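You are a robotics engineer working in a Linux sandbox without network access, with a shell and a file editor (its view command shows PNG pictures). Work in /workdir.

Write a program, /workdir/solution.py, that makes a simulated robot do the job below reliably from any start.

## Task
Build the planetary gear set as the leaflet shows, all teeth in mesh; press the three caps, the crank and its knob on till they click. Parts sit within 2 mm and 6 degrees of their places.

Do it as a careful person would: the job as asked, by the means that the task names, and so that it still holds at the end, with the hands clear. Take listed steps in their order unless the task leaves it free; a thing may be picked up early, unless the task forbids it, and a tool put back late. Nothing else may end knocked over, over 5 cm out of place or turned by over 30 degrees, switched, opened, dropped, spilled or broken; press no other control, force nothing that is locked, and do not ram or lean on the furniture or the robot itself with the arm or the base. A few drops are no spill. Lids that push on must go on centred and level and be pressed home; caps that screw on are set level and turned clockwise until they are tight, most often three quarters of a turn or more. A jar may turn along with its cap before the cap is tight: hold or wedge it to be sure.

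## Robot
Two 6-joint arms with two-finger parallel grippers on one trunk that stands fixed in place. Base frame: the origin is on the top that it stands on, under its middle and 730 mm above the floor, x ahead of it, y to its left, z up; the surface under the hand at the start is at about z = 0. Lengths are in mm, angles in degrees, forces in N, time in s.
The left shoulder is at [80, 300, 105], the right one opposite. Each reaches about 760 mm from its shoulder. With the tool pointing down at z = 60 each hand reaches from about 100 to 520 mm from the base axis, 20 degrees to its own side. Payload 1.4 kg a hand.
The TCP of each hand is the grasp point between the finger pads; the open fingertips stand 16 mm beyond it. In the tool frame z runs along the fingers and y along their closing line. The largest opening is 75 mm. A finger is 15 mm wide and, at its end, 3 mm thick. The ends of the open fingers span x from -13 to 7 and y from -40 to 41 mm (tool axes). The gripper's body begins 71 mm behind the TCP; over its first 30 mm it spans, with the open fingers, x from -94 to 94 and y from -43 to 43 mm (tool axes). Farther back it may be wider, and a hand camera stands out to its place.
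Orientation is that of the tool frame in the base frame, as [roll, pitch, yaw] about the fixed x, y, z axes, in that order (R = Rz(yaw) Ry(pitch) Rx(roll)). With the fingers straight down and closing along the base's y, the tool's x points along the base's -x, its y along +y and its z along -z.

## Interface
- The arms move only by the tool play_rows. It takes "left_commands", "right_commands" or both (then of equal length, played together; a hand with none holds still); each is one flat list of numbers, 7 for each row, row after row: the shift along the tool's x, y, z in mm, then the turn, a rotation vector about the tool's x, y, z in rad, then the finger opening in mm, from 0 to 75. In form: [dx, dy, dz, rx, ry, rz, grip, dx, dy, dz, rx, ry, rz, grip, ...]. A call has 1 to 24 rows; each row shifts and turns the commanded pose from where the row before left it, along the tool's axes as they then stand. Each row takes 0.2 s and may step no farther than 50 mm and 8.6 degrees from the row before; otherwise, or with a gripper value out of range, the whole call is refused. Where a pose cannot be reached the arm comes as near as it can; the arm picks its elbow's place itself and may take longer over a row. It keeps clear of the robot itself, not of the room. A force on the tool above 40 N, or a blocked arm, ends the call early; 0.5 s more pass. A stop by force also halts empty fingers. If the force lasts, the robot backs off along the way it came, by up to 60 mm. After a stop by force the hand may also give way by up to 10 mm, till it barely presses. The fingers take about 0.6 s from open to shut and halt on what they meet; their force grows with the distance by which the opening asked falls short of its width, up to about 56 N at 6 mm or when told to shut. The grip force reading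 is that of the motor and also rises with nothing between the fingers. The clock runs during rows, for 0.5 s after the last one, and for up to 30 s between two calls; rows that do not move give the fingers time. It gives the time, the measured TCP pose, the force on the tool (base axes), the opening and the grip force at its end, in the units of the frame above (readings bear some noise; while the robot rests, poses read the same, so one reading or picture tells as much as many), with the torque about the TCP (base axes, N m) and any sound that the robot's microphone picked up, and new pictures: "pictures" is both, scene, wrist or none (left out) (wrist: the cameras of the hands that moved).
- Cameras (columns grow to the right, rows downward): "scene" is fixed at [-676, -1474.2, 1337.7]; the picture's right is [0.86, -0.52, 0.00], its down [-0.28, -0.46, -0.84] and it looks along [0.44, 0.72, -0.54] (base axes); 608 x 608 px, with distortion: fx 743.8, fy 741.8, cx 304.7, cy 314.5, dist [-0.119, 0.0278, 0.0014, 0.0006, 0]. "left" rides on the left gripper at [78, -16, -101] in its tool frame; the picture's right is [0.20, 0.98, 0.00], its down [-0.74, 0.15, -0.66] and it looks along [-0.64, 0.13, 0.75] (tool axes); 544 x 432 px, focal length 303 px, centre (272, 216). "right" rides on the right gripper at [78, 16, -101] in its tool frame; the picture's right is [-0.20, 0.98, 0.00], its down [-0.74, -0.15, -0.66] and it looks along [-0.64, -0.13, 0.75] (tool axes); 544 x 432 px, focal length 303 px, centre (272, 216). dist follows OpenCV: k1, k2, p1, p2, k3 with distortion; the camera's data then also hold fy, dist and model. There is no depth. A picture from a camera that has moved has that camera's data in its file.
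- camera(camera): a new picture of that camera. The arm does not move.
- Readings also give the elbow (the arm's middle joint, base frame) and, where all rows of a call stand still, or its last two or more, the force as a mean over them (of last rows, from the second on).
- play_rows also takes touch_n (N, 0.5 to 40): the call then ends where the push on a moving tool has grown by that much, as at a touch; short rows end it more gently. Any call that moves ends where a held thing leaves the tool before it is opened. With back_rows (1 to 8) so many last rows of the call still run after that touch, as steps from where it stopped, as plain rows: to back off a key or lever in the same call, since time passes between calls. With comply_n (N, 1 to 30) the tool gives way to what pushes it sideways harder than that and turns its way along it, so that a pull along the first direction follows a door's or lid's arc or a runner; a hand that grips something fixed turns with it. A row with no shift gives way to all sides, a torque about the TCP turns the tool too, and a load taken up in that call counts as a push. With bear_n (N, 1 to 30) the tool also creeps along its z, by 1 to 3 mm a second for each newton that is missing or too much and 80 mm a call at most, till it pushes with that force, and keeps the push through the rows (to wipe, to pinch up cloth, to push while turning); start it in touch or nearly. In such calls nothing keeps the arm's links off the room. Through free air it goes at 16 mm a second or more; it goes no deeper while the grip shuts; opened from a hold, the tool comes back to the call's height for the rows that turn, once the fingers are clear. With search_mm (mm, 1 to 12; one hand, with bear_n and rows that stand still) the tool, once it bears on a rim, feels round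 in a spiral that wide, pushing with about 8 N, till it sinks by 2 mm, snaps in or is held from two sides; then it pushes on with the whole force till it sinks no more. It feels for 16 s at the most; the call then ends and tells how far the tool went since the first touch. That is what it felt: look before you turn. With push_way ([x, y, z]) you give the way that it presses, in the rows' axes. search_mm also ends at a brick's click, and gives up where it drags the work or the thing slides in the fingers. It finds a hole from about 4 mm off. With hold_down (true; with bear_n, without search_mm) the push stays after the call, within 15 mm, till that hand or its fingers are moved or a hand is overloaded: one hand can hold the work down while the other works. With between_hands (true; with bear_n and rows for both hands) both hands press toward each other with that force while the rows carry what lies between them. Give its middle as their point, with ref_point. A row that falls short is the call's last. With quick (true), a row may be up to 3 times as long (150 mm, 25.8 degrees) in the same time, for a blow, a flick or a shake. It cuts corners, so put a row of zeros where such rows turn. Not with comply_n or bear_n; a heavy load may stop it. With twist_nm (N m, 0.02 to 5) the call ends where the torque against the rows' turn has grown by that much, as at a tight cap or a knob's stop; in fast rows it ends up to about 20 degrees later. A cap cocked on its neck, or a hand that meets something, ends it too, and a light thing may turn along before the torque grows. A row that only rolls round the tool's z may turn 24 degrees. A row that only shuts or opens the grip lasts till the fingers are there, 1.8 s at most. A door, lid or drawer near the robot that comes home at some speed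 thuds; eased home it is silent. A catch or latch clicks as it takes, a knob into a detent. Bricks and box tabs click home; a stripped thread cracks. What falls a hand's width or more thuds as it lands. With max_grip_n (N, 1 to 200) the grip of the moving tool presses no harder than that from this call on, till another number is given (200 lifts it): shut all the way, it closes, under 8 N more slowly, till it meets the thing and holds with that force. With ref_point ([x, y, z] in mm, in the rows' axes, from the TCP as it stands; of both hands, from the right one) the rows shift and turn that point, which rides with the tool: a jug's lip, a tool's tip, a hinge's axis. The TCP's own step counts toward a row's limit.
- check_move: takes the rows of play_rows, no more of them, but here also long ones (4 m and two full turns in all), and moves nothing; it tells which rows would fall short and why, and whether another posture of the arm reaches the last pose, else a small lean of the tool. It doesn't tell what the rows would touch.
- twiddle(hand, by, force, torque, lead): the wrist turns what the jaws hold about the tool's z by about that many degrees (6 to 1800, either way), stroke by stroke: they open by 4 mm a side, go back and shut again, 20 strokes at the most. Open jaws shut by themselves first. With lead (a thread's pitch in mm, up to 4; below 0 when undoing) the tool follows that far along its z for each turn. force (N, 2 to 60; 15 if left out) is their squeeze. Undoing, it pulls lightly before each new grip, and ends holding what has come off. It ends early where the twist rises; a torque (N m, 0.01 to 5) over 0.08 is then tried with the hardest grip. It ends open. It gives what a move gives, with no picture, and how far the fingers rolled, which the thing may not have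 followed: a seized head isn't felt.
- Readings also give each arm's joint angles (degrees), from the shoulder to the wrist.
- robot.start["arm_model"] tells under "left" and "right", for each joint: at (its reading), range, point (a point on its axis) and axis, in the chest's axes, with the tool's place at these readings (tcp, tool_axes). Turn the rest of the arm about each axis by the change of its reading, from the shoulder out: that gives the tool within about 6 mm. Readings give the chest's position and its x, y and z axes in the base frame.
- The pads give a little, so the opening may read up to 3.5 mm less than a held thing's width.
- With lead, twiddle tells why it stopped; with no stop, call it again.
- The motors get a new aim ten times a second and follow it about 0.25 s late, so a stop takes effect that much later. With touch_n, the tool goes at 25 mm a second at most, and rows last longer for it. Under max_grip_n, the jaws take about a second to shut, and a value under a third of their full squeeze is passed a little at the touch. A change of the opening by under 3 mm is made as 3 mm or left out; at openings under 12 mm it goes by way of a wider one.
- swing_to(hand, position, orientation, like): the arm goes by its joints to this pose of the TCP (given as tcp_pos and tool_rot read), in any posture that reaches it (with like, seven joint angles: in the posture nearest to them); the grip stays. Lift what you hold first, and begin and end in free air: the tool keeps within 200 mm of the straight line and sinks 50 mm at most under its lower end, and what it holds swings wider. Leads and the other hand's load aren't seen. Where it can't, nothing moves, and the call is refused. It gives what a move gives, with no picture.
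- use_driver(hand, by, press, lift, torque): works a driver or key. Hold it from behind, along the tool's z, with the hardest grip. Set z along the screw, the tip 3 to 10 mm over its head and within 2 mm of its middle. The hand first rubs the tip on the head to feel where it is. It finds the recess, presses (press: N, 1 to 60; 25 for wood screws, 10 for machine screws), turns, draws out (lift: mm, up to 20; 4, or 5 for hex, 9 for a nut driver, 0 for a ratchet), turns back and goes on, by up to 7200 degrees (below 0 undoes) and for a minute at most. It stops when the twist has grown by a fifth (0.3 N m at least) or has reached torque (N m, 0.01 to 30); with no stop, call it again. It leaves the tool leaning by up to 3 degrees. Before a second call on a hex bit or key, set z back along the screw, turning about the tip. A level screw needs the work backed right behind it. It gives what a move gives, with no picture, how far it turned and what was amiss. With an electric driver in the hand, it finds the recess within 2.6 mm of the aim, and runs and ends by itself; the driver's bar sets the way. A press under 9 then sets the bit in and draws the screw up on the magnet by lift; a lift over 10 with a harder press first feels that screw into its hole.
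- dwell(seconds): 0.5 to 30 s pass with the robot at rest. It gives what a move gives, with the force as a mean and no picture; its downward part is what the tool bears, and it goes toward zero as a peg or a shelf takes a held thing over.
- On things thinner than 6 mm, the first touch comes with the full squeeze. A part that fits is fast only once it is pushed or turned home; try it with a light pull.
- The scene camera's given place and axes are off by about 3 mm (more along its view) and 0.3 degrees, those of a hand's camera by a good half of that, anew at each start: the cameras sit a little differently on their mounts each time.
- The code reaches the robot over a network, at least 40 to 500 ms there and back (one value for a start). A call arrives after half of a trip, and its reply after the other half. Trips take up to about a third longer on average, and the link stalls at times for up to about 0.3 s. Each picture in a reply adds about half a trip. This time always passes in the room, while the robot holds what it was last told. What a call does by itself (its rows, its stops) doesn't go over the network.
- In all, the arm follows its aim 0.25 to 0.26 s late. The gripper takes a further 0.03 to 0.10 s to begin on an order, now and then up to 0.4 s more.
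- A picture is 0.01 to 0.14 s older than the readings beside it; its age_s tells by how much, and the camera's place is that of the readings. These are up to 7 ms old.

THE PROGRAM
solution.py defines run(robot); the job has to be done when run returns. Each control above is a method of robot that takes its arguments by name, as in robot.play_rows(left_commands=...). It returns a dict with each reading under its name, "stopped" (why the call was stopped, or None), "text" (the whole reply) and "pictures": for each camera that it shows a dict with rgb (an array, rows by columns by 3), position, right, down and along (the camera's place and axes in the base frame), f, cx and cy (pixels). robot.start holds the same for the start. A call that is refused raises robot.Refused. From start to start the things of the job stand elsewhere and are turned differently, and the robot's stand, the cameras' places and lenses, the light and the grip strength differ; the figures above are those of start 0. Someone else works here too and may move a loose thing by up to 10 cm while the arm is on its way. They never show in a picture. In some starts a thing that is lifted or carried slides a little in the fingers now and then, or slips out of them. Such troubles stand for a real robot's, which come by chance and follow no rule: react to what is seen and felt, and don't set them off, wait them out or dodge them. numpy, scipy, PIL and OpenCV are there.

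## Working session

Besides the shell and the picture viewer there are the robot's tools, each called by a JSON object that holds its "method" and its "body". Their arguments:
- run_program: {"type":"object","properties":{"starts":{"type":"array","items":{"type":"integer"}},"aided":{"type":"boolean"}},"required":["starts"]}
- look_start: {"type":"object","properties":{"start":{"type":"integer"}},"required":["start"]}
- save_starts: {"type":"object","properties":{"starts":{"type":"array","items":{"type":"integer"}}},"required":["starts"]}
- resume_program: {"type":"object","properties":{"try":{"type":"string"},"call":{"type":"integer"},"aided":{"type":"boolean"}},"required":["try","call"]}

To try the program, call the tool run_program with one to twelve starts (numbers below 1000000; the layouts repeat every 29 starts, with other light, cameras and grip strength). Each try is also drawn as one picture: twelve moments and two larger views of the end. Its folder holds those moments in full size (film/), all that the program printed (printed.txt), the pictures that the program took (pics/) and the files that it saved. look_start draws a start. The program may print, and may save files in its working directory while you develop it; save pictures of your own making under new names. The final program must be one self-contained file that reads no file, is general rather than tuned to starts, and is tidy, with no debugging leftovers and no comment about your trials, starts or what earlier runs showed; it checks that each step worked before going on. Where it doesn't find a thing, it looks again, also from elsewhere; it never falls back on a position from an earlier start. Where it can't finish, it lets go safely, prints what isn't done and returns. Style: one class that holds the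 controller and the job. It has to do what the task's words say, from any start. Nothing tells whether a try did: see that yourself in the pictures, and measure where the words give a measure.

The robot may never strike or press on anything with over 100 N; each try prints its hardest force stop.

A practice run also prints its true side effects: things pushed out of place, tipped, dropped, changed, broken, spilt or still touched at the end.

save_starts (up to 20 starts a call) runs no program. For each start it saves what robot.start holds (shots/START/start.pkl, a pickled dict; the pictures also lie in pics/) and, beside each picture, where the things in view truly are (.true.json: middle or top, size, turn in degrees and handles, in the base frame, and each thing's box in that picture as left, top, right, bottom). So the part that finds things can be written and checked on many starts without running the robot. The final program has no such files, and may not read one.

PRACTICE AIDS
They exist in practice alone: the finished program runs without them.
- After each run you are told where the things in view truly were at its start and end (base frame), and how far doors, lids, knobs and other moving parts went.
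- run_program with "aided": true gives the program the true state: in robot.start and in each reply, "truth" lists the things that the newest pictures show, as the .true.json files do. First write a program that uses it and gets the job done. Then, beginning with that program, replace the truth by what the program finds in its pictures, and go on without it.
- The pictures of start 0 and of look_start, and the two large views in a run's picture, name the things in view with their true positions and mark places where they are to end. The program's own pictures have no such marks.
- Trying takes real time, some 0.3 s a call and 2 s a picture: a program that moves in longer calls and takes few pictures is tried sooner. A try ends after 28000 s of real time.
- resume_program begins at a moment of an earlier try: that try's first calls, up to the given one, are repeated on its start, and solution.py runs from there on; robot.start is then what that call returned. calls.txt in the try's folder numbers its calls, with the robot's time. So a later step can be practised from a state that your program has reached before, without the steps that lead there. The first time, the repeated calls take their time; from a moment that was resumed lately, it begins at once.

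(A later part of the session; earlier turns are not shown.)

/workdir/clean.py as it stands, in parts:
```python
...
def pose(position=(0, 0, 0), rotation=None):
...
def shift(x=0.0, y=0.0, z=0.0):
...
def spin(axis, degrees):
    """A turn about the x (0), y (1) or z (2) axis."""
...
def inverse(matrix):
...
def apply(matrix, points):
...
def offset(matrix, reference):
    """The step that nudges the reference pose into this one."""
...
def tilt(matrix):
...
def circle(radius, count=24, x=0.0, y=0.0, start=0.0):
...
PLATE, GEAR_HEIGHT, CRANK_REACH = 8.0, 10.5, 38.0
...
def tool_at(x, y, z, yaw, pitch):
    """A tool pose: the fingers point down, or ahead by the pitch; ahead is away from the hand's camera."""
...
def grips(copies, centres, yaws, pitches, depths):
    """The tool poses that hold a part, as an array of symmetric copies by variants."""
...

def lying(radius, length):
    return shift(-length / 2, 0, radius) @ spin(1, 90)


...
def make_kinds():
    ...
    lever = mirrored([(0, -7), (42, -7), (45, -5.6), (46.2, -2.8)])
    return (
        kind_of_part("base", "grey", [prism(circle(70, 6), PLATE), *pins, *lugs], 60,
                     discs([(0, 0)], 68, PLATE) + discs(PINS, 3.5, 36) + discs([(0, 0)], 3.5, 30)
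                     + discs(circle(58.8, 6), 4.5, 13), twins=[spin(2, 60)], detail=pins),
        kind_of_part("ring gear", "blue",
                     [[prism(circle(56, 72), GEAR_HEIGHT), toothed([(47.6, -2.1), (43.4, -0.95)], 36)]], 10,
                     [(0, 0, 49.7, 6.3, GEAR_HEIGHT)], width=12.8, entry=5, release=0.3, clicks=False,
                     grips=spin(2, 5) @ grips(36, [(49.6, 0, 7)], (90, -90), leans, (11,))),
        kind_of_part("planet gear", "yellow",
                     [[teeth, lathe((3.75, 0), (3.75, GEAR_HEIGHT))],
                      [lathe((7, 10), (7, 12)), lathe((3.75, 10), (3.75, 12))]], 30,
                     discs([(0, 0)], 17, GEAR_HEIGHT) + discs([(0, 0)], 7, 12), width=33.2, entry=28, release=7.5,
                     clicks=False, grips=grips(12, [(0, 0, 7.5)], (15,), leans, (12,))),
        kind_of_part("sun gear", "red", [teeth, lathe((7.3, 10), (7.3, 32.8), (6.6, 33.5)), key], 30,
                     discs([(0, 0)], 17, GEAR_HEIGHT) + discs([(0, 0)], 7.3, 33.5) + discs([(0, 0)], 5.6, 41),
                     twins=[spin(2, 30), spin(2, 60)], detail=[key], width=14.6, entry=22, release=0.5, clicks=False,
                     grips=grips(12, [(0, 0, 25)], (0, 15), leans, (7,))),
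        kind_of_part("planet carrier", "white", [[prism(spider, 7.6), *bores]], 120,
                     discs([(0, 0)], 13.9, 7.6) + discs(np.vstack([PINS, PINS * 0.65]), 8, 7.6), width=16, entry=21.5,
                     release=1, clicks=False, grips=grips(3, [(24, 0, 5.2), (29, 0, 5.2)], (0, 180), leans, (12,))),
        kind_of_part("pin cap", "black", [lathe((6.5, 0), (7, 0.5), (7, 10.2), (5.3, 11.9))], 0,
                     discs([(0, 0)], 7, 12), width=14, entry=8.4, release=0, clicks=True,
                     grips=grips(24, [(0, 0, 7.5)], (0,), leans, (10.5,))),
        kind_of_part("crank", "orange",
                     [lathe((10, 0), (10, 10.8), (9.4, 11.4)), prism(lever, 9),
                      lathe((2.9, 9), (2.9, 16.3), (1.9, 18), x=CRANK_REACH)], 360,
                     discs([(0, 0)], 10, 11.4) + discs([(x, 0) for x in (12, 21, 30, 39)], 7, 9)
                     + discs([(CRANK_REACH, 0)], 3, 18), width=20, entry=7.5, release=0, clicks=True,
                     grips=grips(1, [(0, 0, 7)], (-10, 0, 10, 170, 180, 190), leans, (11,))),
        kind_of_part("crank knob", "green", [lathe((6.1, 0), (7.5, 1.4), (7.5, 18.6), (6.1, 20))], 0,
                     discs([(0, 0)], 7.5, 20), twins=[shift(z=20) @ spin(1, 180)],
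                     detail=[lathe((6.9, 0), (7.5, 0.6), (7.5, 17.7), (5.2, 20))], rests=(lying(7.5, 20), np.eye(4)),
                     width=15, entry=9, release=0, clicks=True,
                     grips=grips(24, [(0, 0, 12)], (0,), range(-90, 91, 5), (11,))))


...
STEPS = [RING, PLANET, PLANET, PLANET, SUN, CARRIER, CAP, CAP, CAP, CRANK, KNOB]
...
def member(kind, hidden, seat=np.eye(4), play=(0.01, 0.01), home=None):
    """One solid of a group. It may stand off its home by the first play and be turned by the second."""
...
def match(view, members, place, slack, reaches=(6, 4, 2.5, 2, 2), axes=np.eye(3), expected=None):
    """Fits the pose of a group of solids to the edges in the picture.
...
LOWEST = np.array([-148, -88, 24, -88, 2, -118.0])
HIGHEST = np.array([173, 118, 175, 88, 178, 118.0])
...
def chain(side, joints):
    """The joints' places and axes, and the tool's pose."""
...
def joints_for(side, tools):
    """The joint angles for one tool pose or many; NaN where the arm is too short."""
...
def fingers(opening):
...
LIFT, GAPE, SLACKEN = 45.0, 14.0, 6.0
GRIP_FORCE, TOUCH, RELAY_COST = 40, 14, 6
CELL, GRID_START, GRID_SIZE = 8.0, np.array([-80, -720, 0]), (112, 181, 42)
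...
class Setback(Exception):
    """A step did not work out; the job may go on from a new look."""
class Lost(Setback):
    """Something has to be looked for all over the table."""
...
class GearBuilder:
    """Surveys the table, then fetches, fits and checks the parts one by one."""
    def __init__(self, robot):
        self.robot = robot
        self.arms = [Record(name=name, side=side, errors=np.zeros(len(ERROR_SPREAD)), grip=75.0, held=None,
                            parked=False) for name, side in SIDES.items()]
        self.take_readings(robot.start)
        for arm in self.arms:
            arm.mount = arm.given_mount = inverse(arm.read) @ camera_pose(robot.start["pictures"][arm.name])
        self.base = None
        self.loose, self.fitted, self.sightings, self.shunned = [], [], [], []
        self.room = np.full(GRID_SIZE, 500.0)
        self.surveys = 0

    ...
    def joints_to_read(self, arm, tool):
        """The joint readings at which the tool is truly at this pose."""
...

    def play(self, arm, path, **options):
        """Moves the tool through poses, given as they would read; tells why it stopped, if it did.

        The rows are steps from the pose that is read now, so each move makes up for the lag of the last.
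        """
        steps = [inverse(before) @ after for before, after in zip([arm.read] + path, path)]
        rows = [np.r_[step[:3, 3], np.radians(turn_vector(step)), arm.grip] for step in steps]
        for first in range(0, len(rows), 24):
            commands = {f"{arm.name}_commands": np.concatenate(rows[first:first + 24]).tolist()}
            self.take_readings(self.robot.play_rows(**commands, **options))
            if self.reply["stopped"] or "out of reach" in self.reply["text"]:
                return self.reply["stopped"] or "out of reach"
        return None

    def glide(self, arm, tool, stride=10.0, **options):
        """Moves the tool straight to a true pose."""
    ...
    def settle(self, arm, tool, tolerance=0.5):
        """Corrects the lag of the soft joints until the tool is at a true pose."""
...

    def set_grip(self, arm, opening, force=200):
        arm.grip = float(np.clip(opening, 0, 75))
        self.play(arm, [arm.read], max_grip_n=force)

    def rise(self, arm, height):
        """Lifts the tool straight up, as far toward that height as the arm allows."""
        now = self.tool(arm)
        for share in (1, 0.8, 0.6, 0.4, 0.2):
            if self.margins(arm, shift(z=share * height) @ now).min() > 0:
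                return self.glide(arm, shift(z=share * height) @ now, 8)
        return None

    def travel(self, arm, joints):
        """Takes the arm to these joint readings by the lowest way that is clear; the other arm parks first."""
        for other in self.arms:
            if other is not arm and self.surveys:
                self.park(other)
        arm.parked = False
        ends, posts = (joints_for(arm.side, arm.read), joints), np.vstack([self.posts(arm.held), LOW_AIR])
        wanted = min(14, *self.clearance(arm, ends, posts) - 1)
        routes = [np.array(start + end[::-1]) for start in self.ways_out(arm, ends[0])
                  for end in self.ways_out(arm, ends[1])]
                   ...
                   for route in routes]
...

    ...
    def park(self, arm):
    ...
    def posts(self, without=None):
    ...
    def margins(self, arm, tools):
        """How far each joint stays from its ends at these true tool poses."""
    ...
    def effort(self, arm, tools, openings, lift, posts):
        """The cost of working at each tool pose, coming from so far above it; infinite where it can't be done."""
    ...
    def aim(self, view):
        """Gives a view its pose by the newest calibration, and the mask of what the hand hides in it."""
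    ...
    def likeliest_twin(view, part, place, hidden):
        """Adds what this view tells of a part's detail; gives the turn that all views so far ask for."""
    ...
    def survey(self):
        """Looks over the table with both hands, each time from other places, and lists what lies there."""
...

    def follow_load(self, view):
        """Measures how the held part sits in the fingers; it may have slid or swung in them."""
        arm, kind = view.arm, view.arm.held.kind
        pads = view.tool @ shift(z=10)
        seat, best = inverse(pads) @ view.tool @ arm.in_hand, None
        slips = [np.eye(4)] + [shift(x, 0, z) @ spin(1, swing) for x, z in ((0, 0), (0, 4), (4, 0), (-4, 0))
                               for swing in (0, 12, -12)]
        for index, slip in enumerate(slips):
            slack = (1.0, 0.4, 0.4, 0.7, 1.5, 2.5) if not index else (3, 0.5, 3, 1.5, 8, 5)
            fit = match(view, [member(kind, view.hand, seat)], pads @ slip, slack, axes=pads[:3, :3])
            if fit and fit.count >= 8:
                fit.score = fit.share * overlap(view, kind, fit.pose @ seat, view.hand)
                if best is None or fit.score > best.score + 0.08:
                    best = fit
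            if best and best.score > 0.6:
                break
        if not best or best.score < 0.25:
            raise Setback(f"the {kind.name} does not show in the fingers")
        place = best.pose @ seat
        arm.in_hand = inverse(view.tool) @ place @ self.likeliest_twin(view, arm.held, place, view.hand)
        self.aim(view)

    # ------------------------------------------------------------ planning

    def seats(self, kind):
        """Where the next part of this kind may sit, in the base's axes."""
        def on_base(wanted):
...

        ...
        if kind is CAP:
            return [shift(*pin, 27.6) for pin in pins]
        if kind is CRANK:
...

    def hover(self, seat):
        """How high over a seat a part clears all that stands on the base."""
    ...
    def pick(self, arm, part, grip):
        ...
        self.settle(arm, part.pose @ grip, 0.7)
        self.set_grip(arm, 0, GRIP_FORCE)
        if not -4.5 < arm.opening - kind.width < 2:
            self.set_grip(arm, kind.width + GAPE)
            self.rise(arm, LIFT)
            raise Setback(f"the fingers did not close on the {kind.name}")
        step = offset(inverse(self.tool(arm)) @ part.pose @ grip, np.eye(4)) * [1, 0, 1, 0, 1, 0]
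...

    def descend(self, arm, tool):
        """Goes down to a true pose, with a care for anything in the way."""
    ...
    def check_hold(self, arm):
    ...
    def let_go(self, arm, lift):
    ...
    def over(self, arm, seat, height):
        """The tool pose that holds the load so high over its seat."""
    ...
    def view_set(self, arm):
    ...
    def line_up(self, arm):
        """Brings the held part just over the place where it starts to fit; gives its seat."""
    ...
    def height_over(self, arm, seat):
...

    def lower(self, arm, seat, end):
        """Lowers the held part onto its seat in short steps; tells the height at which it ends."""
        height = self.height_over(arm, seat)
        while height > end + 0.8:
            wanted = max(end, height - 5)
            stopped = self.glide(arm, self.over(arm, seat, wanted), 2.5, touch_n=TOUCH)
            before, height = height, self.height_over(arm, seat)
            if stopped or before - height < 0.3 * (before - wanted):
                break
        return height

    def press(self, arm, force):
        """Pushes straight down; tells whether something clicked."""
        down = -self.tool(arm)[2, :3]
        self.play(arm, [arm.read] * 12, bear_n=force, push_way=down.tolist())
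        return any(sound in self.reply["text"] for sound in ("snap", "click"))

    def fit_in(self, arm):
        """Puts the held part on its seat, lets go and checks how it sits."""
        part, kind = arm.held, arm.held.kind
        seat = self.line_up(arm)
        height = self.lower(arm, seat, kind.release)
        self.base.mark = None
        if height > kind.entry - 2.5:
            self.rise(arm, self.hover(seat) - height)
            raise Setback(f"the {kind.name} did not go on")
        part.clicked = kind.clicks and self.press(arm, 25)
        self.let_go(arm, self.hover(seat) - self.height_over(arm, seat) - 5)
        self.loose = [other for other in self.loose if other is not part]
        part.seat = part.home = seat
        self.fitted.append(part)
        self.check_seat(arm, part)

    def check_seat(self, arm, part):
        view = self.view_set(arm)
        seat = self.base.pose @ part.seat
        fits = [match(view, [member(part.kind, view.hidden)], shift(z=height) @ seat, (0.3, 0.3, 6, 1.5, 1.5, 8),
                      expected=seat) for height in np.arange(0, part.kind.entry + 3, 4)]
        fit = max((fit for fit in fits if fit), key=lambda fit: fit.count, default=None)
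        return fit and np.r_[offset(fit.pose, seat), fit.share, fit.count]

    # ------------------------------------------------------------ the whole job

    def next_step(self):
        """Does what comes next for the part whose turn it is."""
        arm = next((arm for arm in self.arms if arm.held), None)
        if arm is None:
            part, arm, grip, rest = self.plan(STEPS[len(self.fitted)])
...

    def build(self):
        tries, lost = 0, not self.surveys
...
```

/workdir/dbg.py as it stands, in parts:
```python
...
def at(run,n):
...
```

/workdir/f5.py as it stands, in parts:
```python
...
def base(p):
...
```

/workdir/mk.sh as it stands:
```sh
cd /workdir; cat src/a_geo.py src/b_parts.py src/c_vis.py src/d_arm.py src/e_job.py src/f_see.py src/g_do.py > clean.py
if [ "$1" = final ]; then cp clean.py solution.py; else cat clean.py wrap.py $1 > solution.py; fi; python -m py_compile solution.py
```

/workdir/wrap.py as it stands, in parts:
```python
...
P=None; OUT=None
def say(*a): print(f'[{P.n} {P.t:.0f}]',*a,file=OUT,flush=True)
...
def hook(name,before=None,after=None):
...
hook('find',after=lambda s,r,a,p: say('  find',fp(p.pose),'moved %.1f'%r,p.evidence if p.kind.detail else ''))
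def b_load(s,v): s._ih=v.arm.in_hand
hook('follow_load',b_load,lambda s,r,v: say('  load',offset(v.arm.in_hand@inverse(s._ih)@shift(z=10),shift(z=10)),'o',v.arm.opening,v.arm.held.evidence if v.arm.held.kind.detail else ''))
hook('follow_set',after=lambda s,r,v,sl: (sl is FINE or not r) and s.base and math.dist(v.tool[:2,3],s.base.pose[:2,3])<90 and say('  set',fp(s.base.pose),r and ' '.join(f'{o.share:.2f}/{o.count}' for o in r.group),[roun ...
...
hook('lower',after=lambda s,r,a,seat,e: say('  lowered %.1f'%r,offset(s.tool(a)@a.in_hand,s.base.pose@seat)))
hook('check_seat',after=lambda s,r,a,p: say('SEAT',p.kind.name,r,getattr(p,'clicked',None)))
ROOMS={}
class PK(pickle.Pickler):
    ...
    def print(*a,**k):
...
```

```bash
cd /workdir
python - <<'EOF'
def sub(f,a,b,n=1):
    s=open(f).read(); assert a in s,(f,a); open(f,'w').write(s.replace(a,b) if n==0 else s.replace(a,b,n))
def between(f,a,b,new):
    s=open(f).read(); i=s.index(a); j=s.index(b,i) if b else len(s); open(f,'w').write(s[:i]+new+s[j:])
open('/workdir/ed.py','w').write('''def sub(f,a,b,n=1):
    f='/workdir/'+f; s=open(f).read(); assert a in s,(f,a); open(f,'w').write(s.replace(a,b) if n==0 else s.replace(a,b,n))
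def between(f,a,b,new):
    f='/workdir/'+f; s=open(f).read(); i=s.index(a); j=s.index(b,i) if b else len(s); open(f,'w').write(s[:i]+new+s[j:])
A,B,C,D,E,F,G=['src/'+n+'.py' for n in('a_geo','b_parts','c_vis','d_arm','e_job','f_see','g_do')]
''')
exec(open('/workdir/ed.py').read())
sub(D,"WRIST = ","STIFFNESS = np.array([80, 80, 80, 10, 10, 10]) * 1000 * np.pi / 180  # N mm per degree\nWRIST = ")
sub(E,'''    def play(self, arm, path, **options):''','''    def play(self, arm, path, start=None, **options):''')
sub(E,"zip([arm.read] + path, path)]","zip([arm.read if start is None else start] + path, path)]")
sub(E,'''            if self.reply["stopped"] or "out of''','''            self.clicks += any(sound in self.reply["text"] for sound in ("snap", "click"))
            if self.reply["stopped"] or "out of''')
sub(E,"self.surveys = 0","self.surveys = self.clicks = 0")
sub(E,'''    def rise(self''','''    def press(self, arm, force):
        """Pushes straight down with the fingertips and eases off again; the soft joints are the spring."""
        joints = joints_for(arm.side, arm.read)
        places, axes, tool = chain(arm.side, joints)
        torques = -force * np.cross(axes, apply(tool, [0, 0, 13]) - places)[:, 2]
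        strain = np.clip(joints + 1.06 * torques / STIFFNESS, LOWEST + 1, HIGHEST - 1) - joints
        path = [chain(arm.side, joints + share * strain)[2] for share in np.linspace(0, 1, 3 + int(force / 4))]
        if not self.play(arm, path[1:] + path[-1:] * 4):
            self.play(arm, path[-2::-1], start=path[-1])

    def rise(self''')
between(E,"    def rise(self","    def travel",'''    def rise(self, arm, height):
        """Lifts the tool straight up, as far toward that height as the arm allows."""
        goals = [shift(z=share * height) @ self.tool(arm) for share in (1, 0.8, 0.6, 0.4, 0.2)]
        for goal in [goal for goal in goals if self.margins(arm, goal).min() > 0.5][:1] * 3:
            if goal[2, 3] - self.tool(arm)[2, 3] > 4:
                self.glide(arm, goal, 8)

''')
sub(E,"GRIP_FORCE, TOUCH, RELAY_COST = 40, 14, 6","TOUCH, RELAY_COST = 10, 6")
sub(E,"def set_grip(self, arm, opening, force=200):","def set_grip(self, arm, opening):")
sub(E,"self.play(arm, [arm.read], max_grip_n=force)","self.play(arm, [arm.read])")
sub(G,"self.set_grip(arm, 0, GRIP_FORCE)","self.set_grip(arm, 0)")
sub(G,"shift(*pin, 27.6)","shift(*pin, 29.7)")
sub(B,"entry=8.4","entry=6.3")
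sub(G,"        self.rise(arm, LIFT)\n        self.check_hold(arm)","        arm.gripped, arm.looks = arm.in_hand, 0\n        self.rise(arm, LIFT)\n        self.check_hold(arm)")
between(F,"    def follow_load(self",None,'''    def follow_load(self, view):
        """Measures how the held part sits in the fingers; it may have slid or swung in them."""
        arm, kind = view.arm, view.arm.held.kind
        pads = view.tool @ shift(z=10)
        seat = shift(z=-10) @ arm.gripped
        last = view.tool @ arm.in_hand @ inverse(seat)

        def attempt(start, slack):
            return match(view, [member(kind, view.hand, seat)], start, slack, axes=pads[:3, :3], expected=pads)

        fit = attempt(last, (1.0, 0.4, 0.4, 0.7, 1.5, 2.5))
        if not fit or fit.share < 0.55 or math.dist(fit.pose[:3, 3], pads[:3, 3]) > 1.8:
            slips = [shift(x, 0, z) @ spin(1, swing) for x, z in ((0, 0), (0, 4), (5, 0), (-5, 0))
                     for swing in (0, 12, -12)]
            fits = [attempt(last @ slip, (2, 0.4, 3, 1, 6, 4)) for slip in slips]
            slid = max((other for other in fits if other), key=lambda other: other.count, default=None)
            if slid and (not fit or slid.count > 1.25 * fit.count + 2 or fit.share > 0.55):
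                fit, arm.gripped = slid, inverse(view.tool) @ slid.pose @ seat
        if not fit or fit.count < 6:
            raise Setback(f"the {kind.name} does not show in the fingers")
        twin = self.likeliest_twin(view, arm.held, fit.pose @ seat, view.hand)
        arm.in_hand, arm.gripped = inverse(view.tool) @ fit.pose @ seat @ twin, arm.gripped @ twin
        self.aim(view)
        return fit

''')
between(G,"    def lower(self","    # ------------------------------------------------------------ the whole job",'''    def lower(self, arm, seat, end):
        """Lowers the held part toward a height over its seat, working it in where it catches; tells how far it got.

        The strain is how far the command has run ahead of the soft arm: 8 mm push with some 5 N.
        """
        height, strain, wiggles = self.height_over(arm, seat), 0.0, 0
        while height > end + 0.8 and strain < 12:
            wanted = max(end, height - 6)
            if self.glide(arm, self.over(arm, seat, wanted), 2.5):
                return self.height_over(arm, seat)
            if strain + self.height_over(arm, seat) - wanted > 7 and height > end + 2 and wiggles < 2:
                wiggles += 1
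                self.wiggle(arm, self.base.pose @ seat @ shift(z=height), 1.2 * wiggles, 5 * wiggles)
                strain -= 3
            height = self.height_over(arm, seat)
            strain = max(0.0, strain + height - wanted)
        if strain > 2:
            self.play(arm, [shift(z=(strain + 3 * wiggles) * share) @ arm.read for share in (0.5, 1)])
        return height

    def wiggle(self, arm, axis, radius, angle):
        """Moves the tool round in a small circle and turns it to and fro about a part's axis."""
        centre = pose((arm.read @ inverse(self.tool(arm)) @ axis)[:3, 3])
        self.play(arm, [centre @ shift(*circle(radius * math.sin(math.pi * k / 18) ** 0.5, 1, start=40 * k)[0])
                        @ spin(2, angle * math.sin(math.pi * k / 9)) @ inverse(centre) @ arm.read
                        for k in range(1, 18)] + [arm.read])

    def fit_in(self, arm):
        """Puts the held part on its seat, presses it home if it clicks, and lets go."""
        part, kind = arm.held, arm.held.kind
        seat, clicks = self.line_up(arm), self.clicks
        height = self.lower(arm, seat, kind.release)
        self.base.mark = None
        if height > min(kind.release + 3, kind.entry - 2.5):
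            self.rise(arm, self.hover(seat) - height)
            raise Setback(f"the {kind.name} did not go on")
        for force in (16, 20, 24, 28, 32):
            if kind.clicks and self.clicks == clicks:
                self.press(arm, force)
        self.let_go(arm, self.hover(seat) - height - 5)
        self.loose = [other for other in self.loose if other is not part]
        part.seat = part.home = seat
        part.clicked, part.sure, part.arm, part.presses = self.clicks > clicks, False, arm, 0
        self.fitted.append(part)

    def rise_over_seat(self, view, part):
        """How far the highest side of a part's foot stands over its seat; None if it is not there at all."""
        seat = self.base.pose @ part.seat
        fits = [match(view, [member(part.kind, view.hidden)], shift(z=height) @ seat, (0.3, 0.3, 6, 1.5, 1.5, 8),
                      expected=seat) for height in np.arange(0, part.kind.entry + 3, 4)]
        fit = max((fit for fit in fits if fit), key=lambda fit: fit.count, default=None)
        if not fit or fit.share < 0.45:
            return None
        radius = np.abs(part.kind.shape.points[:, 1]).max()
        return (fit.pose - seat)[2, 3] + radius * math.sin(math.radians(tilt(inverse(seat) @ fit.pose)))

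    def check_seat(self, part):
        """Looks how the newest part sits, and presses on it if it is not home."""
        height = self.rise_over_seat(self.view_set(part.arm), part)
        if height is None:
            self.fitted.pop()
            raise Lost(f"the {part.kind.name} is not in its place")
        if height < 1.6 and (part.clicked or not part.kind.clicks or part.presses >= 2):
            part.sure = True
        else:
            self.press_on(part, height)

    def press_on(self, part, height):
        """Presses on top of a part with the empty fingers."""
        kind, clicks = part.kind, self.clicks
        opening, tools = kind.thumbs
        part.presses += 1
        place = self.base.pose @ part.seat
        costs = np.array([self.effort(arm, place @ tools, (opening, opening), self.hover(part.seat), self.posts(part))
                          + 3 * (arm is not part.arm) for arm in self.arms])
        if costs.min() == np.inf:
            raise Setback(f"no hand can press on the {kind.name}")
        hand, *index = np.unravel_index(np.argmin(costs), costs.shape)
        arm = part.arm = self.arms[hand]

        def above(lift):
            return shift(z=lift) @ self.base.pose @ part.seat @ tools[tuple(index)]

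        arm.grip = opening
        self.travel(arm, self.joints_to_read(arm, above(max(height + 12, self.hover(part.seat) - 5))))
        self.view_set(arm)
        self.descend(arm, above(height + 5))
        self.view_set(arm)
        self.settle(arm, above(height + 3))
        self.glide(arm, above(height - 4), 2.5)
        if kind.clicks:
            self.press(arm, 26 + 4 * min(part.presses, 2))
        else:
            self.glide(arm, above(-3), 2.5)
            self.wiggle(arm, place, 1, 8)
        part.clicked |= self.clicks > clicks
        self.base.mark = None
        self.rise(arm, self.hover(part.seat))

''')
sub(G,'''        arm = next((arm for arm in self.arms if arm.held), None)
''','''        if self.fitted and not self.fitted[-1].sure:
            self.check_seat(self.fitted[-1])
            return
        arm = next((arm for arm in self.arms if arm.held), None)
''')
between(G,"    def build(self",None,'''    def done(self):
        return sum(part.sure for part in self.fitted)

    def build(self):
        tries, lost = 0, not self.surveys
        while self.done() < len(STEPS) and tries < 10:
            done = self.done()
            try:
                if lost:
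                    self.survey()
                lost = False
                self.next_step()
            except Setback as setback:
                print(f"Setback: {setback}")
                lost = lost or isinstance(setback, Lost)
            tries = 0 if self.done() > done else tries + 1
        for arm in self.arms:
            if arm.held:
                self.let_go(arm, 20)
            self.park(arm)


def run(robot):
    GearBuilder(robot).build()
''')
sub(B,'''def lying(''','''def thumbs(opening, *spots):
    """An opening, and the tool poses that set the lowest corner of the fingertips on one of these spots."""
    return opening, np.array([[tool_at(*spot, yaw, pitch) @ shift(-4.5 * np.sign(pitch), 0, -15)
                               for yaw in range(0, 360, 15) for pitch in (-25, -15, -8, 8, 15, 25, 35)]
                              for spot in spots])


def lying(''')
sub(B,"grips=spin(2, 5) @","thumbs=thumbs(0, (51.5, 0, GEAR_HEIGHT)),\n                     grips=spin(2, 5) @")
sub(B,"clicks=False, grips=grips(12, [(0, 0, 7.5)]","clicks=False, thumbs=thumbs(17, (0, 0, GEAR_HEIGHT)), grips=grips(12, [(0, 0, 7.5)]")
sub(B,"grips=grips(12, [(0, 0, 25)]","thumbs=thumbs(0, (0, 0, 41)), grips=grips(12, [(0, 0, 25)]")
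sub(B,"release=1, clicks=False, grips","release=1, clicks=False, thumbs=thumbs(20, (0, 0, 7.6)),\n                     grips")
sub(B,"grips=grips(24, [(0, 0, 7.5)]","thumbs=thumbs(0, (0, 0, 11.9)), grips=grips(24, [(0, 0, 7.5)]")
sub(B,"grips=grips(1, [(0, 0, 7)]","thumbs=thumbs(0, (0, 0, 11.4)), grips=grips(1, [(0, 0, 7)]")
sub(B,"grips=grips(24, [(0, 0, 12)]","thumbs=thumbs(0, (0, 0, 20)), grips=grips(24, [(0, 0, 12)]")
sub('wrap.py',"hook('check_seat',after=lambda s,r,a,p: say('SEAT',p.kind.name,r,getattr(p,'clicked',None)))","""hook('rise_over_seat',after=lambda s,r,v,p: say('SEAT',p.kind.name,r and round(r,1),p.clicked))
hook('press',lambda s,a,f: setattr(s,'_z',(a.read,s.clicks)),lambda s,r,a,f: say('  press',f,'F',P.log[-2].get(a.name+'_mean force'),'peak',(np.array(P.log[-2][a.name+'_tcp_pos'])-s._z[0][:3,3]).round(1),'after',offset(a.read,s._z[0]).round(1),'SNAP'*(s.clicks>s._z[1])))
hook('wiggle',lambda s,a,ax,r,an: say('  wiggle',r,an,a.force,a.read[2,3]))
hook('press_on',lambda s,p,h: say('PRESS_ON',p.kind.name,h))""")
sub('wrap.py',"""'o',v.arm.opening,""","""f'{r.share:.2f}/{r.count}','SLID' if np.abs(v.arm.gripped-s._gr).max()>1e-6 else '',""")
sub('wrap.py',"s._ih=v.arm.in_hand","s._ih=v.arm.in_hand; s._gr=v.arm.gripped")
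EOF
sh mk.sh
```

```text
(no output)
```

{"method": "run_program", "body": {"starts": [3,5,6,7]}}

```text
start 3: the program ran to its end; ended at 614 s after 485 calls; force stops 0; side effects: none; picture: runs/017_start3/film.png
truly, at the start (base frame, mm): gear base middle [401.0, 70.0, 18.0], turned -81.0 degrees; ring gear middle [433.0, 229.0, 6.0], turned -87.0 degrees; planet gear middle [333.0, -41.0, 6.0], turned -138.0 degrees; planet gear middle [398.0, -196.0, 6.0], turned 162.0 degrees; planet gear middle [335.0, -111.0, 6.0], turned -157.0 degrees; sun gear middle [185.0, -93.0, 21.0], turned 114.0 degrees; planet carrier middle [418.0, -69.0, 4.0], turned 126.0 degrees; pin cap middle [295.0, -214.0, 6.0], turned -144.0 degrees; pin cap middle [476.0, -154.0, 6.0], turned -86.0 degrees; pin cap middle [390.0, -142.0, 6.0], turned 164.0 degrees; crank arm middle [258.0, -121.0, 9.0], turned 113.0 degrees; crank knob middle [277.0, 123.0, 7.0], turned 152.0 degrees; vise head middle [390.0, -305.0, 23.0], turned -98.0 degrees; square stem middle [485.0, -330.0, 60.0], turned -90.0 degrees; brass sleeve middle [400.0, -375.0, 18.0], turned -82.0 degrees; rotary crank middle [317.0, -319.0, 12.0], turned -80.0 degrees
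truly, at the end (base frame, mm): gear base middle [397.0, 72.0, 18.0], turned -81.0 degrees; ring gear middle [397.0, 72.0, 15.0], turned -62.0 degrees; planet gear middle [386.0, 44.0, 15.0], turned 80.0 degrees; planet gear middle [427.0, 77.0, 15.0], turned 168.0 degrees; planet gear middle [378.0, 95.0, 15.0], turned -39.0 degrees; sun gear middle [397.0, 72.0, 30.0], turned 103.0 degrees; planet carrier middle [395.0, 66.0, 25.0], turned 159.0 degrees; pin cap middle [295.0, -214.0, 6.0], turned -144.0 degrees; pin cap middle [378.0, 96.0, 36.0], turned -38.0 degrees; pin cap middle [386.0, 44.0, 36.0], turned -56.0 degrees; crank arm middle [258.0, -121.0, 9.0], turned 113.0 degrees; crank knob middle [277.0, 123.0, 7.0], turned 152.0 degrees; gear set leaflet middle [643.0, 78.0, 133.0], turned -90.0 degrees; vise head middle [390.0, -305.0, 23.0], turned -98.0 degrees; rotary crank middle [317.0, -319.0, 12.0], turned -80.0 degrees; square stem middle [485.0, -330.0, 60.0], turned -90.0 degrees
Setback: something is in the way of the right hand
Setback: the sun gear did not go on
Setback: the sun gear did not go on
Setback: something is in the way of the right hand
Setback: something is in the way of the right hand
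Setback: something is in the way of the right hand
Setback: something is in the way of the right hand
Setback: something is in the way of the right hand
Setback: something is in the way of the right hand
Setback: the planet carrier did not go on
rip):
           ~~~~~~~~~^^^^^^^^^^^^^^^^^
  File "solution.py", line 1307, in pick
    self.travel(arm, self.joints_to_read(arm, shift(z=LIFT) @ part.pose @ grip))
    ~~~~~~~~~~~^^^^^^^^^^^^^^^^^^^^^^^^^^^^^^^^^^^^^^^^^^^^^^^^^^^^^^^^^^^^^^^^^
  File "solution.py", line 844, in travel
    stopped = self.play(arm, [chain(arm.side, posture)[2] for posture in best])
  File "solution.py", line 778, in play
    self.take_readings(self.robot.play_rows(**commands, **options))
                       ~~~~~~~~~~~~~~~~~~~~^^^^^^^^^^^^^^^^^^^^^^^
  File "solution.py", line 1582, in f
    rep=getattr(s.r,name)(**k); s.n+=1; s.t=rep.get('clock',s.t)
           ~~~~~~~~~~~~^^
Refused: row 11 steps farther than a row can; nothing moved

start 5: the program ran to its end; ended at 861 s after 529 calls; force stops 0; side effects: none; picture: runs/017_start5/film.png
truly, at the start (base frame, mm): gear base middle [418.0, -31.0, 18.0], turned -88.0 degrees; ring gear middle [394.0, 264.0, 6.0], turned 102.0 degrees; planet gear middle [235.0, -182.0, 6.0], turned -57.0 degrees; planet gear middle [294.0, -58.0, 6.0], turned 73.0 degrees; planet gear middle [432.0, -145.0, 6.0], turned 83.0 degrees; sun gear middle [219.0, -28.0, 21.0], turned 64.0 degrees; planet carrier middle [266.0, 203.0, 4.0], turned -172.0 degrees; pin cap middle [252.0, 116.0, 6.0], turned -22.0 degrees; pin cap middle [290.0, 30.0, 6.0], turned 121.0 degrees; pin cap middle [494.0, 110.0, 6.0], turned -37.0 degrees; crank arm middle [152.0, -23.0, 9.0], turned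 80.0 degrees; crank knob middle [324.0, -253.0, 7.0], turned 119.0 degrees; vise head middle [390.0, -355.0, 23.0], turned -98.0 degrees; rotary crank middle [317.0, -369.0, 12.0], turned -80.0 degrees; brass sleeve middle [400.0, -425.0, 18.0], turned -82.0 degrees; knurled nut middle [320.0, -450.0, 7.0], turned 90.0 degrees
truly, at the end (base frame, mm): gear base middle [415.0, -29.0, 18.0], turned -90.0 degrees; ring gear middle [415.0, -28.0, 15.0], turned -112.0 degrees; planet gear middle [445.0, -28.0, 15.0], turned -80.0 degrees; planet gear middle [400.0, -55.0, 15.0], turned 100.0 degrees; planet gear middle [400.0, -3.0, 15.0], turned 159.0 degrees; sun gear middle [415.0, -29.0, 30.0], turned -53.0 degrees; planet carrier middle [422.0, -28.0, 25.0], turned -90.0 degrees; pin cap middle [445.0, -29.0, 36.0], turned 118.0 degrees; pin cap middle [400.0, -3.0, 36.0], turned 153.0 degrees; pin cap middle [494.0, 110.0, 6.0], turned -37.0 degrees; crank arm middle [152.0, -23.0, 9.0], turned 80.0 degrees; crank knob middle [324.0, -253.0, 7.0], turned 119.0 degrees; knurled nut middle [320.0, -450.0, 7.0], turned 90.0 degrees; rotary crank middle [317.0, -369.0, 12.0], turned -80.0 degrees; brass sleeve middle [400.0, -425.0, 18.0], turned -82.0 degrees; vise head middle [390.0, -355.0, 23.0], turned -98.0 degrees
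Setback: something is in the way of the right hand
Setback: the right hand was stopped
Setback: something is in the way of the right hand
Setback: something is in the way of the right hand
Setback: something is in the way of the left hand
Setback: something is in the way of the left hand
Setback: something is in the way of the left hand
Setback: something is in the way of the left hand
Setback: the pin cap is no longer there
Setback: the pin cap is no longer there
rip):
           ~~~~~~~~~^^^^^^^^^^^^^^^^^
  File "solution.py", line 1307, in pick
    self.travel(arm, self.joints_to_read(arm, shift(z=LIFT) @ part.pose @ grip))
    ~~~~~~~~~~~^^^^^^^^^^^^^^^^^^^^^^^^^^^^^^^^^^^^^^^^^^^^^^^^^^^^^^^^^^^^^^^^^
  File "solution.py", line 844, in travel
    stopped = self.play(arm, [chain(arm.side, posture)[2] for posture in best])
  File "solution.py", line 778, in play
    self.take_readings(self.robot.play_rows(**commands, **options))
                       ~~~~~~~~~~~~~~~~~~~~^^^^^^^^^^^^^^^^^^^^^^^
  File "solution.py", line 1582, in f
    rep=getattr(s.r,name)(**k); s.n+=1; s.t=rep.get('clock',s.t)
           ~~~~~~~~~~~~^^
Refused: row 13 steps farther than a row can; nothing moved

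start 6: the program ran to its end; ended at 580 s after 401 calls; force stops 0; side effects: none; picture: runs/017_start6/film.png
truly, at the start (base frame, mm): gear base middle [371.0, -63.0, 18.0], turned -113.0 degrees; ring gear middle [402.0, 214.0, 6.0], turned -128.0 degrees; planet gear middle [120.0, -80.0, 6.0], turned 90.0 degrees; planet gear middle [236.0, 4.0, 6.0], turned -141.0 degrees; planet gear middle [175.0, -166.0, 6.0], turned -62.0 degrees; sun gear middle [419.0, -212.0, 21.0], turned 151.0 degrees; planet carrier middle [153.0, 47.0, 4.0], turned 93.0 degrees; pin cap middle [271.0, 142.0, 6.0], turned 180.0 degrees; pin cap middle [352.0, -227.0, 6.0], turned -158.0 degrees; pin cap middle [397.0, 73.0, 6.0], turned -18.0 degrees; crank arm middle [387.0, -320.0, 9.0], turned -106.0 degrees; crank knob middle [251.0, -57.0, 7.0], turned 134.0 degrees; square stem middle [435.0, -380.0, 60.0], turned -90.0 degrees; vise head middle [340.0, -355.0, 23.0], turned -98.0 degrees; brass sleeve middle [350.0, -425.0, 18.0], turned -82.0 degrees; rotary crank middle [267.0, -369.0, 12.0], turned -80.0 degrees
truly, at the end (base frame, mm): gear base middle [366.0, -62.0, 18.0], turned -113.0 degrees; ring gear middle [366.0, -62.0, 15.0], turned -15.0 degrees; planet gear middle [342.0, -80.0, 15.0], turned 77.0 degrees; planet gear middle [362.0, -33.0, 15.0], turned -74.0 degrees; planet gear middle [393.0, -74.0, 15.0], turned -102.0 degrees; sun gear middle [366.0, -63.0, 30.0], turned -138.0 degrees; planet carrier middle [360.0, -67.0, 25.0], turned 127.0 degrees; pin cap middle [271.0, 142.0, 6.0], turned 180.0 degrees; pin cap middle [352.0, -227.0, 6.0], turned -158.0 degrees; crank arm middle [387.0, -320.0, 9.0], turned -106.0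 degrees; crank knob middle [251.0, -57.0, 7.0], turned 134.0 degrees; gear set leaflet middle [594.0, -10.0, 133.0], turned -90.0 degrees; vise head middle [340.0, -355.0, 23.0], turned -98.0 degrees; square stem middle [435.0, -380.0, 60.0], turned -90.0 degrees; rotary crank middle [267.0, -369.0, 12.0], turned -80.0 degrees; brass sleeve middle [350.0, -425.0, 18.0], turned -82.0 degrees
Setback: the ring gear does not line up
Setback: the planet carrier is no longer there
Setback: the planet carrier is not to be seen
grip):
           ~~~~~~~~~^^^^^^^^^^^^^^^^^
  File "solution.py", line 1307, in pick
    self.travel(arm, self.joints_to_read(arm, shift(z=LIFT) @ part.pose @ grip))
    ~~~~~~~~~~~^^^^^^^^^^^^^^^^^^^^^^^^^^^^^^^^^^^^^^^^^^^^^^^^^^^^^^^^^^^^^^^^^
  File "solution.py", line 844, in travel
    stopped = self.play(arm, [chain(arm.side, posture)[2] for posture in best])
  File "solution.py", line 778, in play
    self.take_readings(self.robot.play_rows(**commands, **options))
                       ~~~~~~~~~~~~~~~~~~~~^^^^^^^^^^^^^^^^^^^^^^^
  File "solution.py", line 1582, in f
    rep=getattr(s.r,name)(**k); s.n+=1; s.t=rep.get('clock',s.t)
           ~~~~~~~~~~~~^^
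Refused: row 7 steps farther than a row can; nothing moved

start 7: the program ran to its end; ended at 110 s after 77 calls; force stops 0; side effects: none; picture: runs/017_start7/film.png
truly, at the start (base frame, mm): gear base middle [421.0, 206.0, 18.0], turned 1.0 degrees; ring gear middle [140.0, 46.0, 6.0], turned 82.0 degrees; planet gear middle [381.0, -53.0, 6.0], turned -88.0 degrees; planet gear middle [315.0, -227.0, 6.0], turned -170.0 degrees; planet gear middle [501.0, -264.0, 6.0], turned 4.0 degrees; sun gear middle [281.0, -31.0, 21.0], turned 178.0 degrees; planet carrier middle [239.0, 266.0, 4.0], turned 114.0 degrees; pin cap middle [424.0, -76.0, 6.0], turned -95.0 degrees; pin cap middle [359.0, -253.0, 6.0], turned 12.0 degrees; crank arm middle [222.0, -269.0, 9.0], turned -153.0 degrees; crank knob middle [239.0, -136.0, 7.0], turned 89.0 degrees; square stem middle [435.0, -380.0, 60.0], turned -90.0 degrees; vise head middle [340.0, -355.0, 23.0], turned -98.0 degrees; brass sleeve middle [350.0, -425.0, 18.0], turned -82.0 degrees; rotary crank middle [267.0, -369.0, 12.0], turned -80.0 degrees; knurled nut middle [270.0, -450.0, 7.0], turned 90.0 degrees
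truly, at the end (base frame, mm): gear base middle [421.0, 206.0, 18.0], turned 1.0 degrees; ring gear middle [420.0, 206.0, 15.0], turned -169.0 degrees; planet gear middle [381.0, -53.0, 6.0], turned -88.0 degrees; planet gear middle [315.0, -227.0, 6.0], turned -170.0 degrees; planet gear middle [501.0, -264.0, 6.0], turned 4.0 degrees; sun gear middle [281.0, -31.0, 21.0], turned 178.0 degrees; planet carrier middle [239.0, 266.0, 4.0], turned 114.0 degrees; pin cap middle [424.0, -76.0, 6.0], turned -95.0 degrees; pin cap middle [359.0, -253.0, 6.0], turned 12.0 degrees; pin cap middle [387.0, -6.0, 6.0], turned 163.0 degrees; crank arm middle [222.0, -269.0, 9.0], turned -153.0 degrees; crank knob middle [239.0, -136.0, 7.0], turned 89.0 degrees; knurled nut middle [270.0, -450.0, 7.0], turned 90.0 degrees; rotary crank middle [267.0, -369.0, 12.0], turned -80.0 degrees; brass sleeve middle [350.0, -425.0, 18.0], turned -82.0 degrees; vise head middle [340.0, -355.0, 23.0], turned -98.0 degrees
grip):
           ~~~~~~~~~^^^^^^^^^^^^^^^^^
  File "solution.py", line 1307, in pick
    self.travel(arm, self.joints_to_read(arm, shift(z=LIFT) @ part.pose @ grip))
    ~~~~~~~~~~~^^^^^^^^^^^^^^^^^^^^^^^^^^^^^^^^^^^^^^^^^^^^^^^^^^^^^^^^^^^^^^^^^
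  File "solution.py", line 844, in travel
    stopped = self.play(arm, [chain(arm.side, posture)[2] for posture in best])
  File "solution.py", line 778, in play
    self.take_readings(self.robot.play_rows(**commands, **options))
                       ~~~~~~~~~~~~~~~~~~~~^^^^^^^^^^^^^^^^^^^^^^^
  File "solution.py", line 1582, in f
    rep=getattr(s.r,name)(**k); s.n+=1; s.t=rep.get('clock',s.t)
           ~~~~~~~~~~~~^^
Refused: row 9 steps farther than a row can; nothing moved
```

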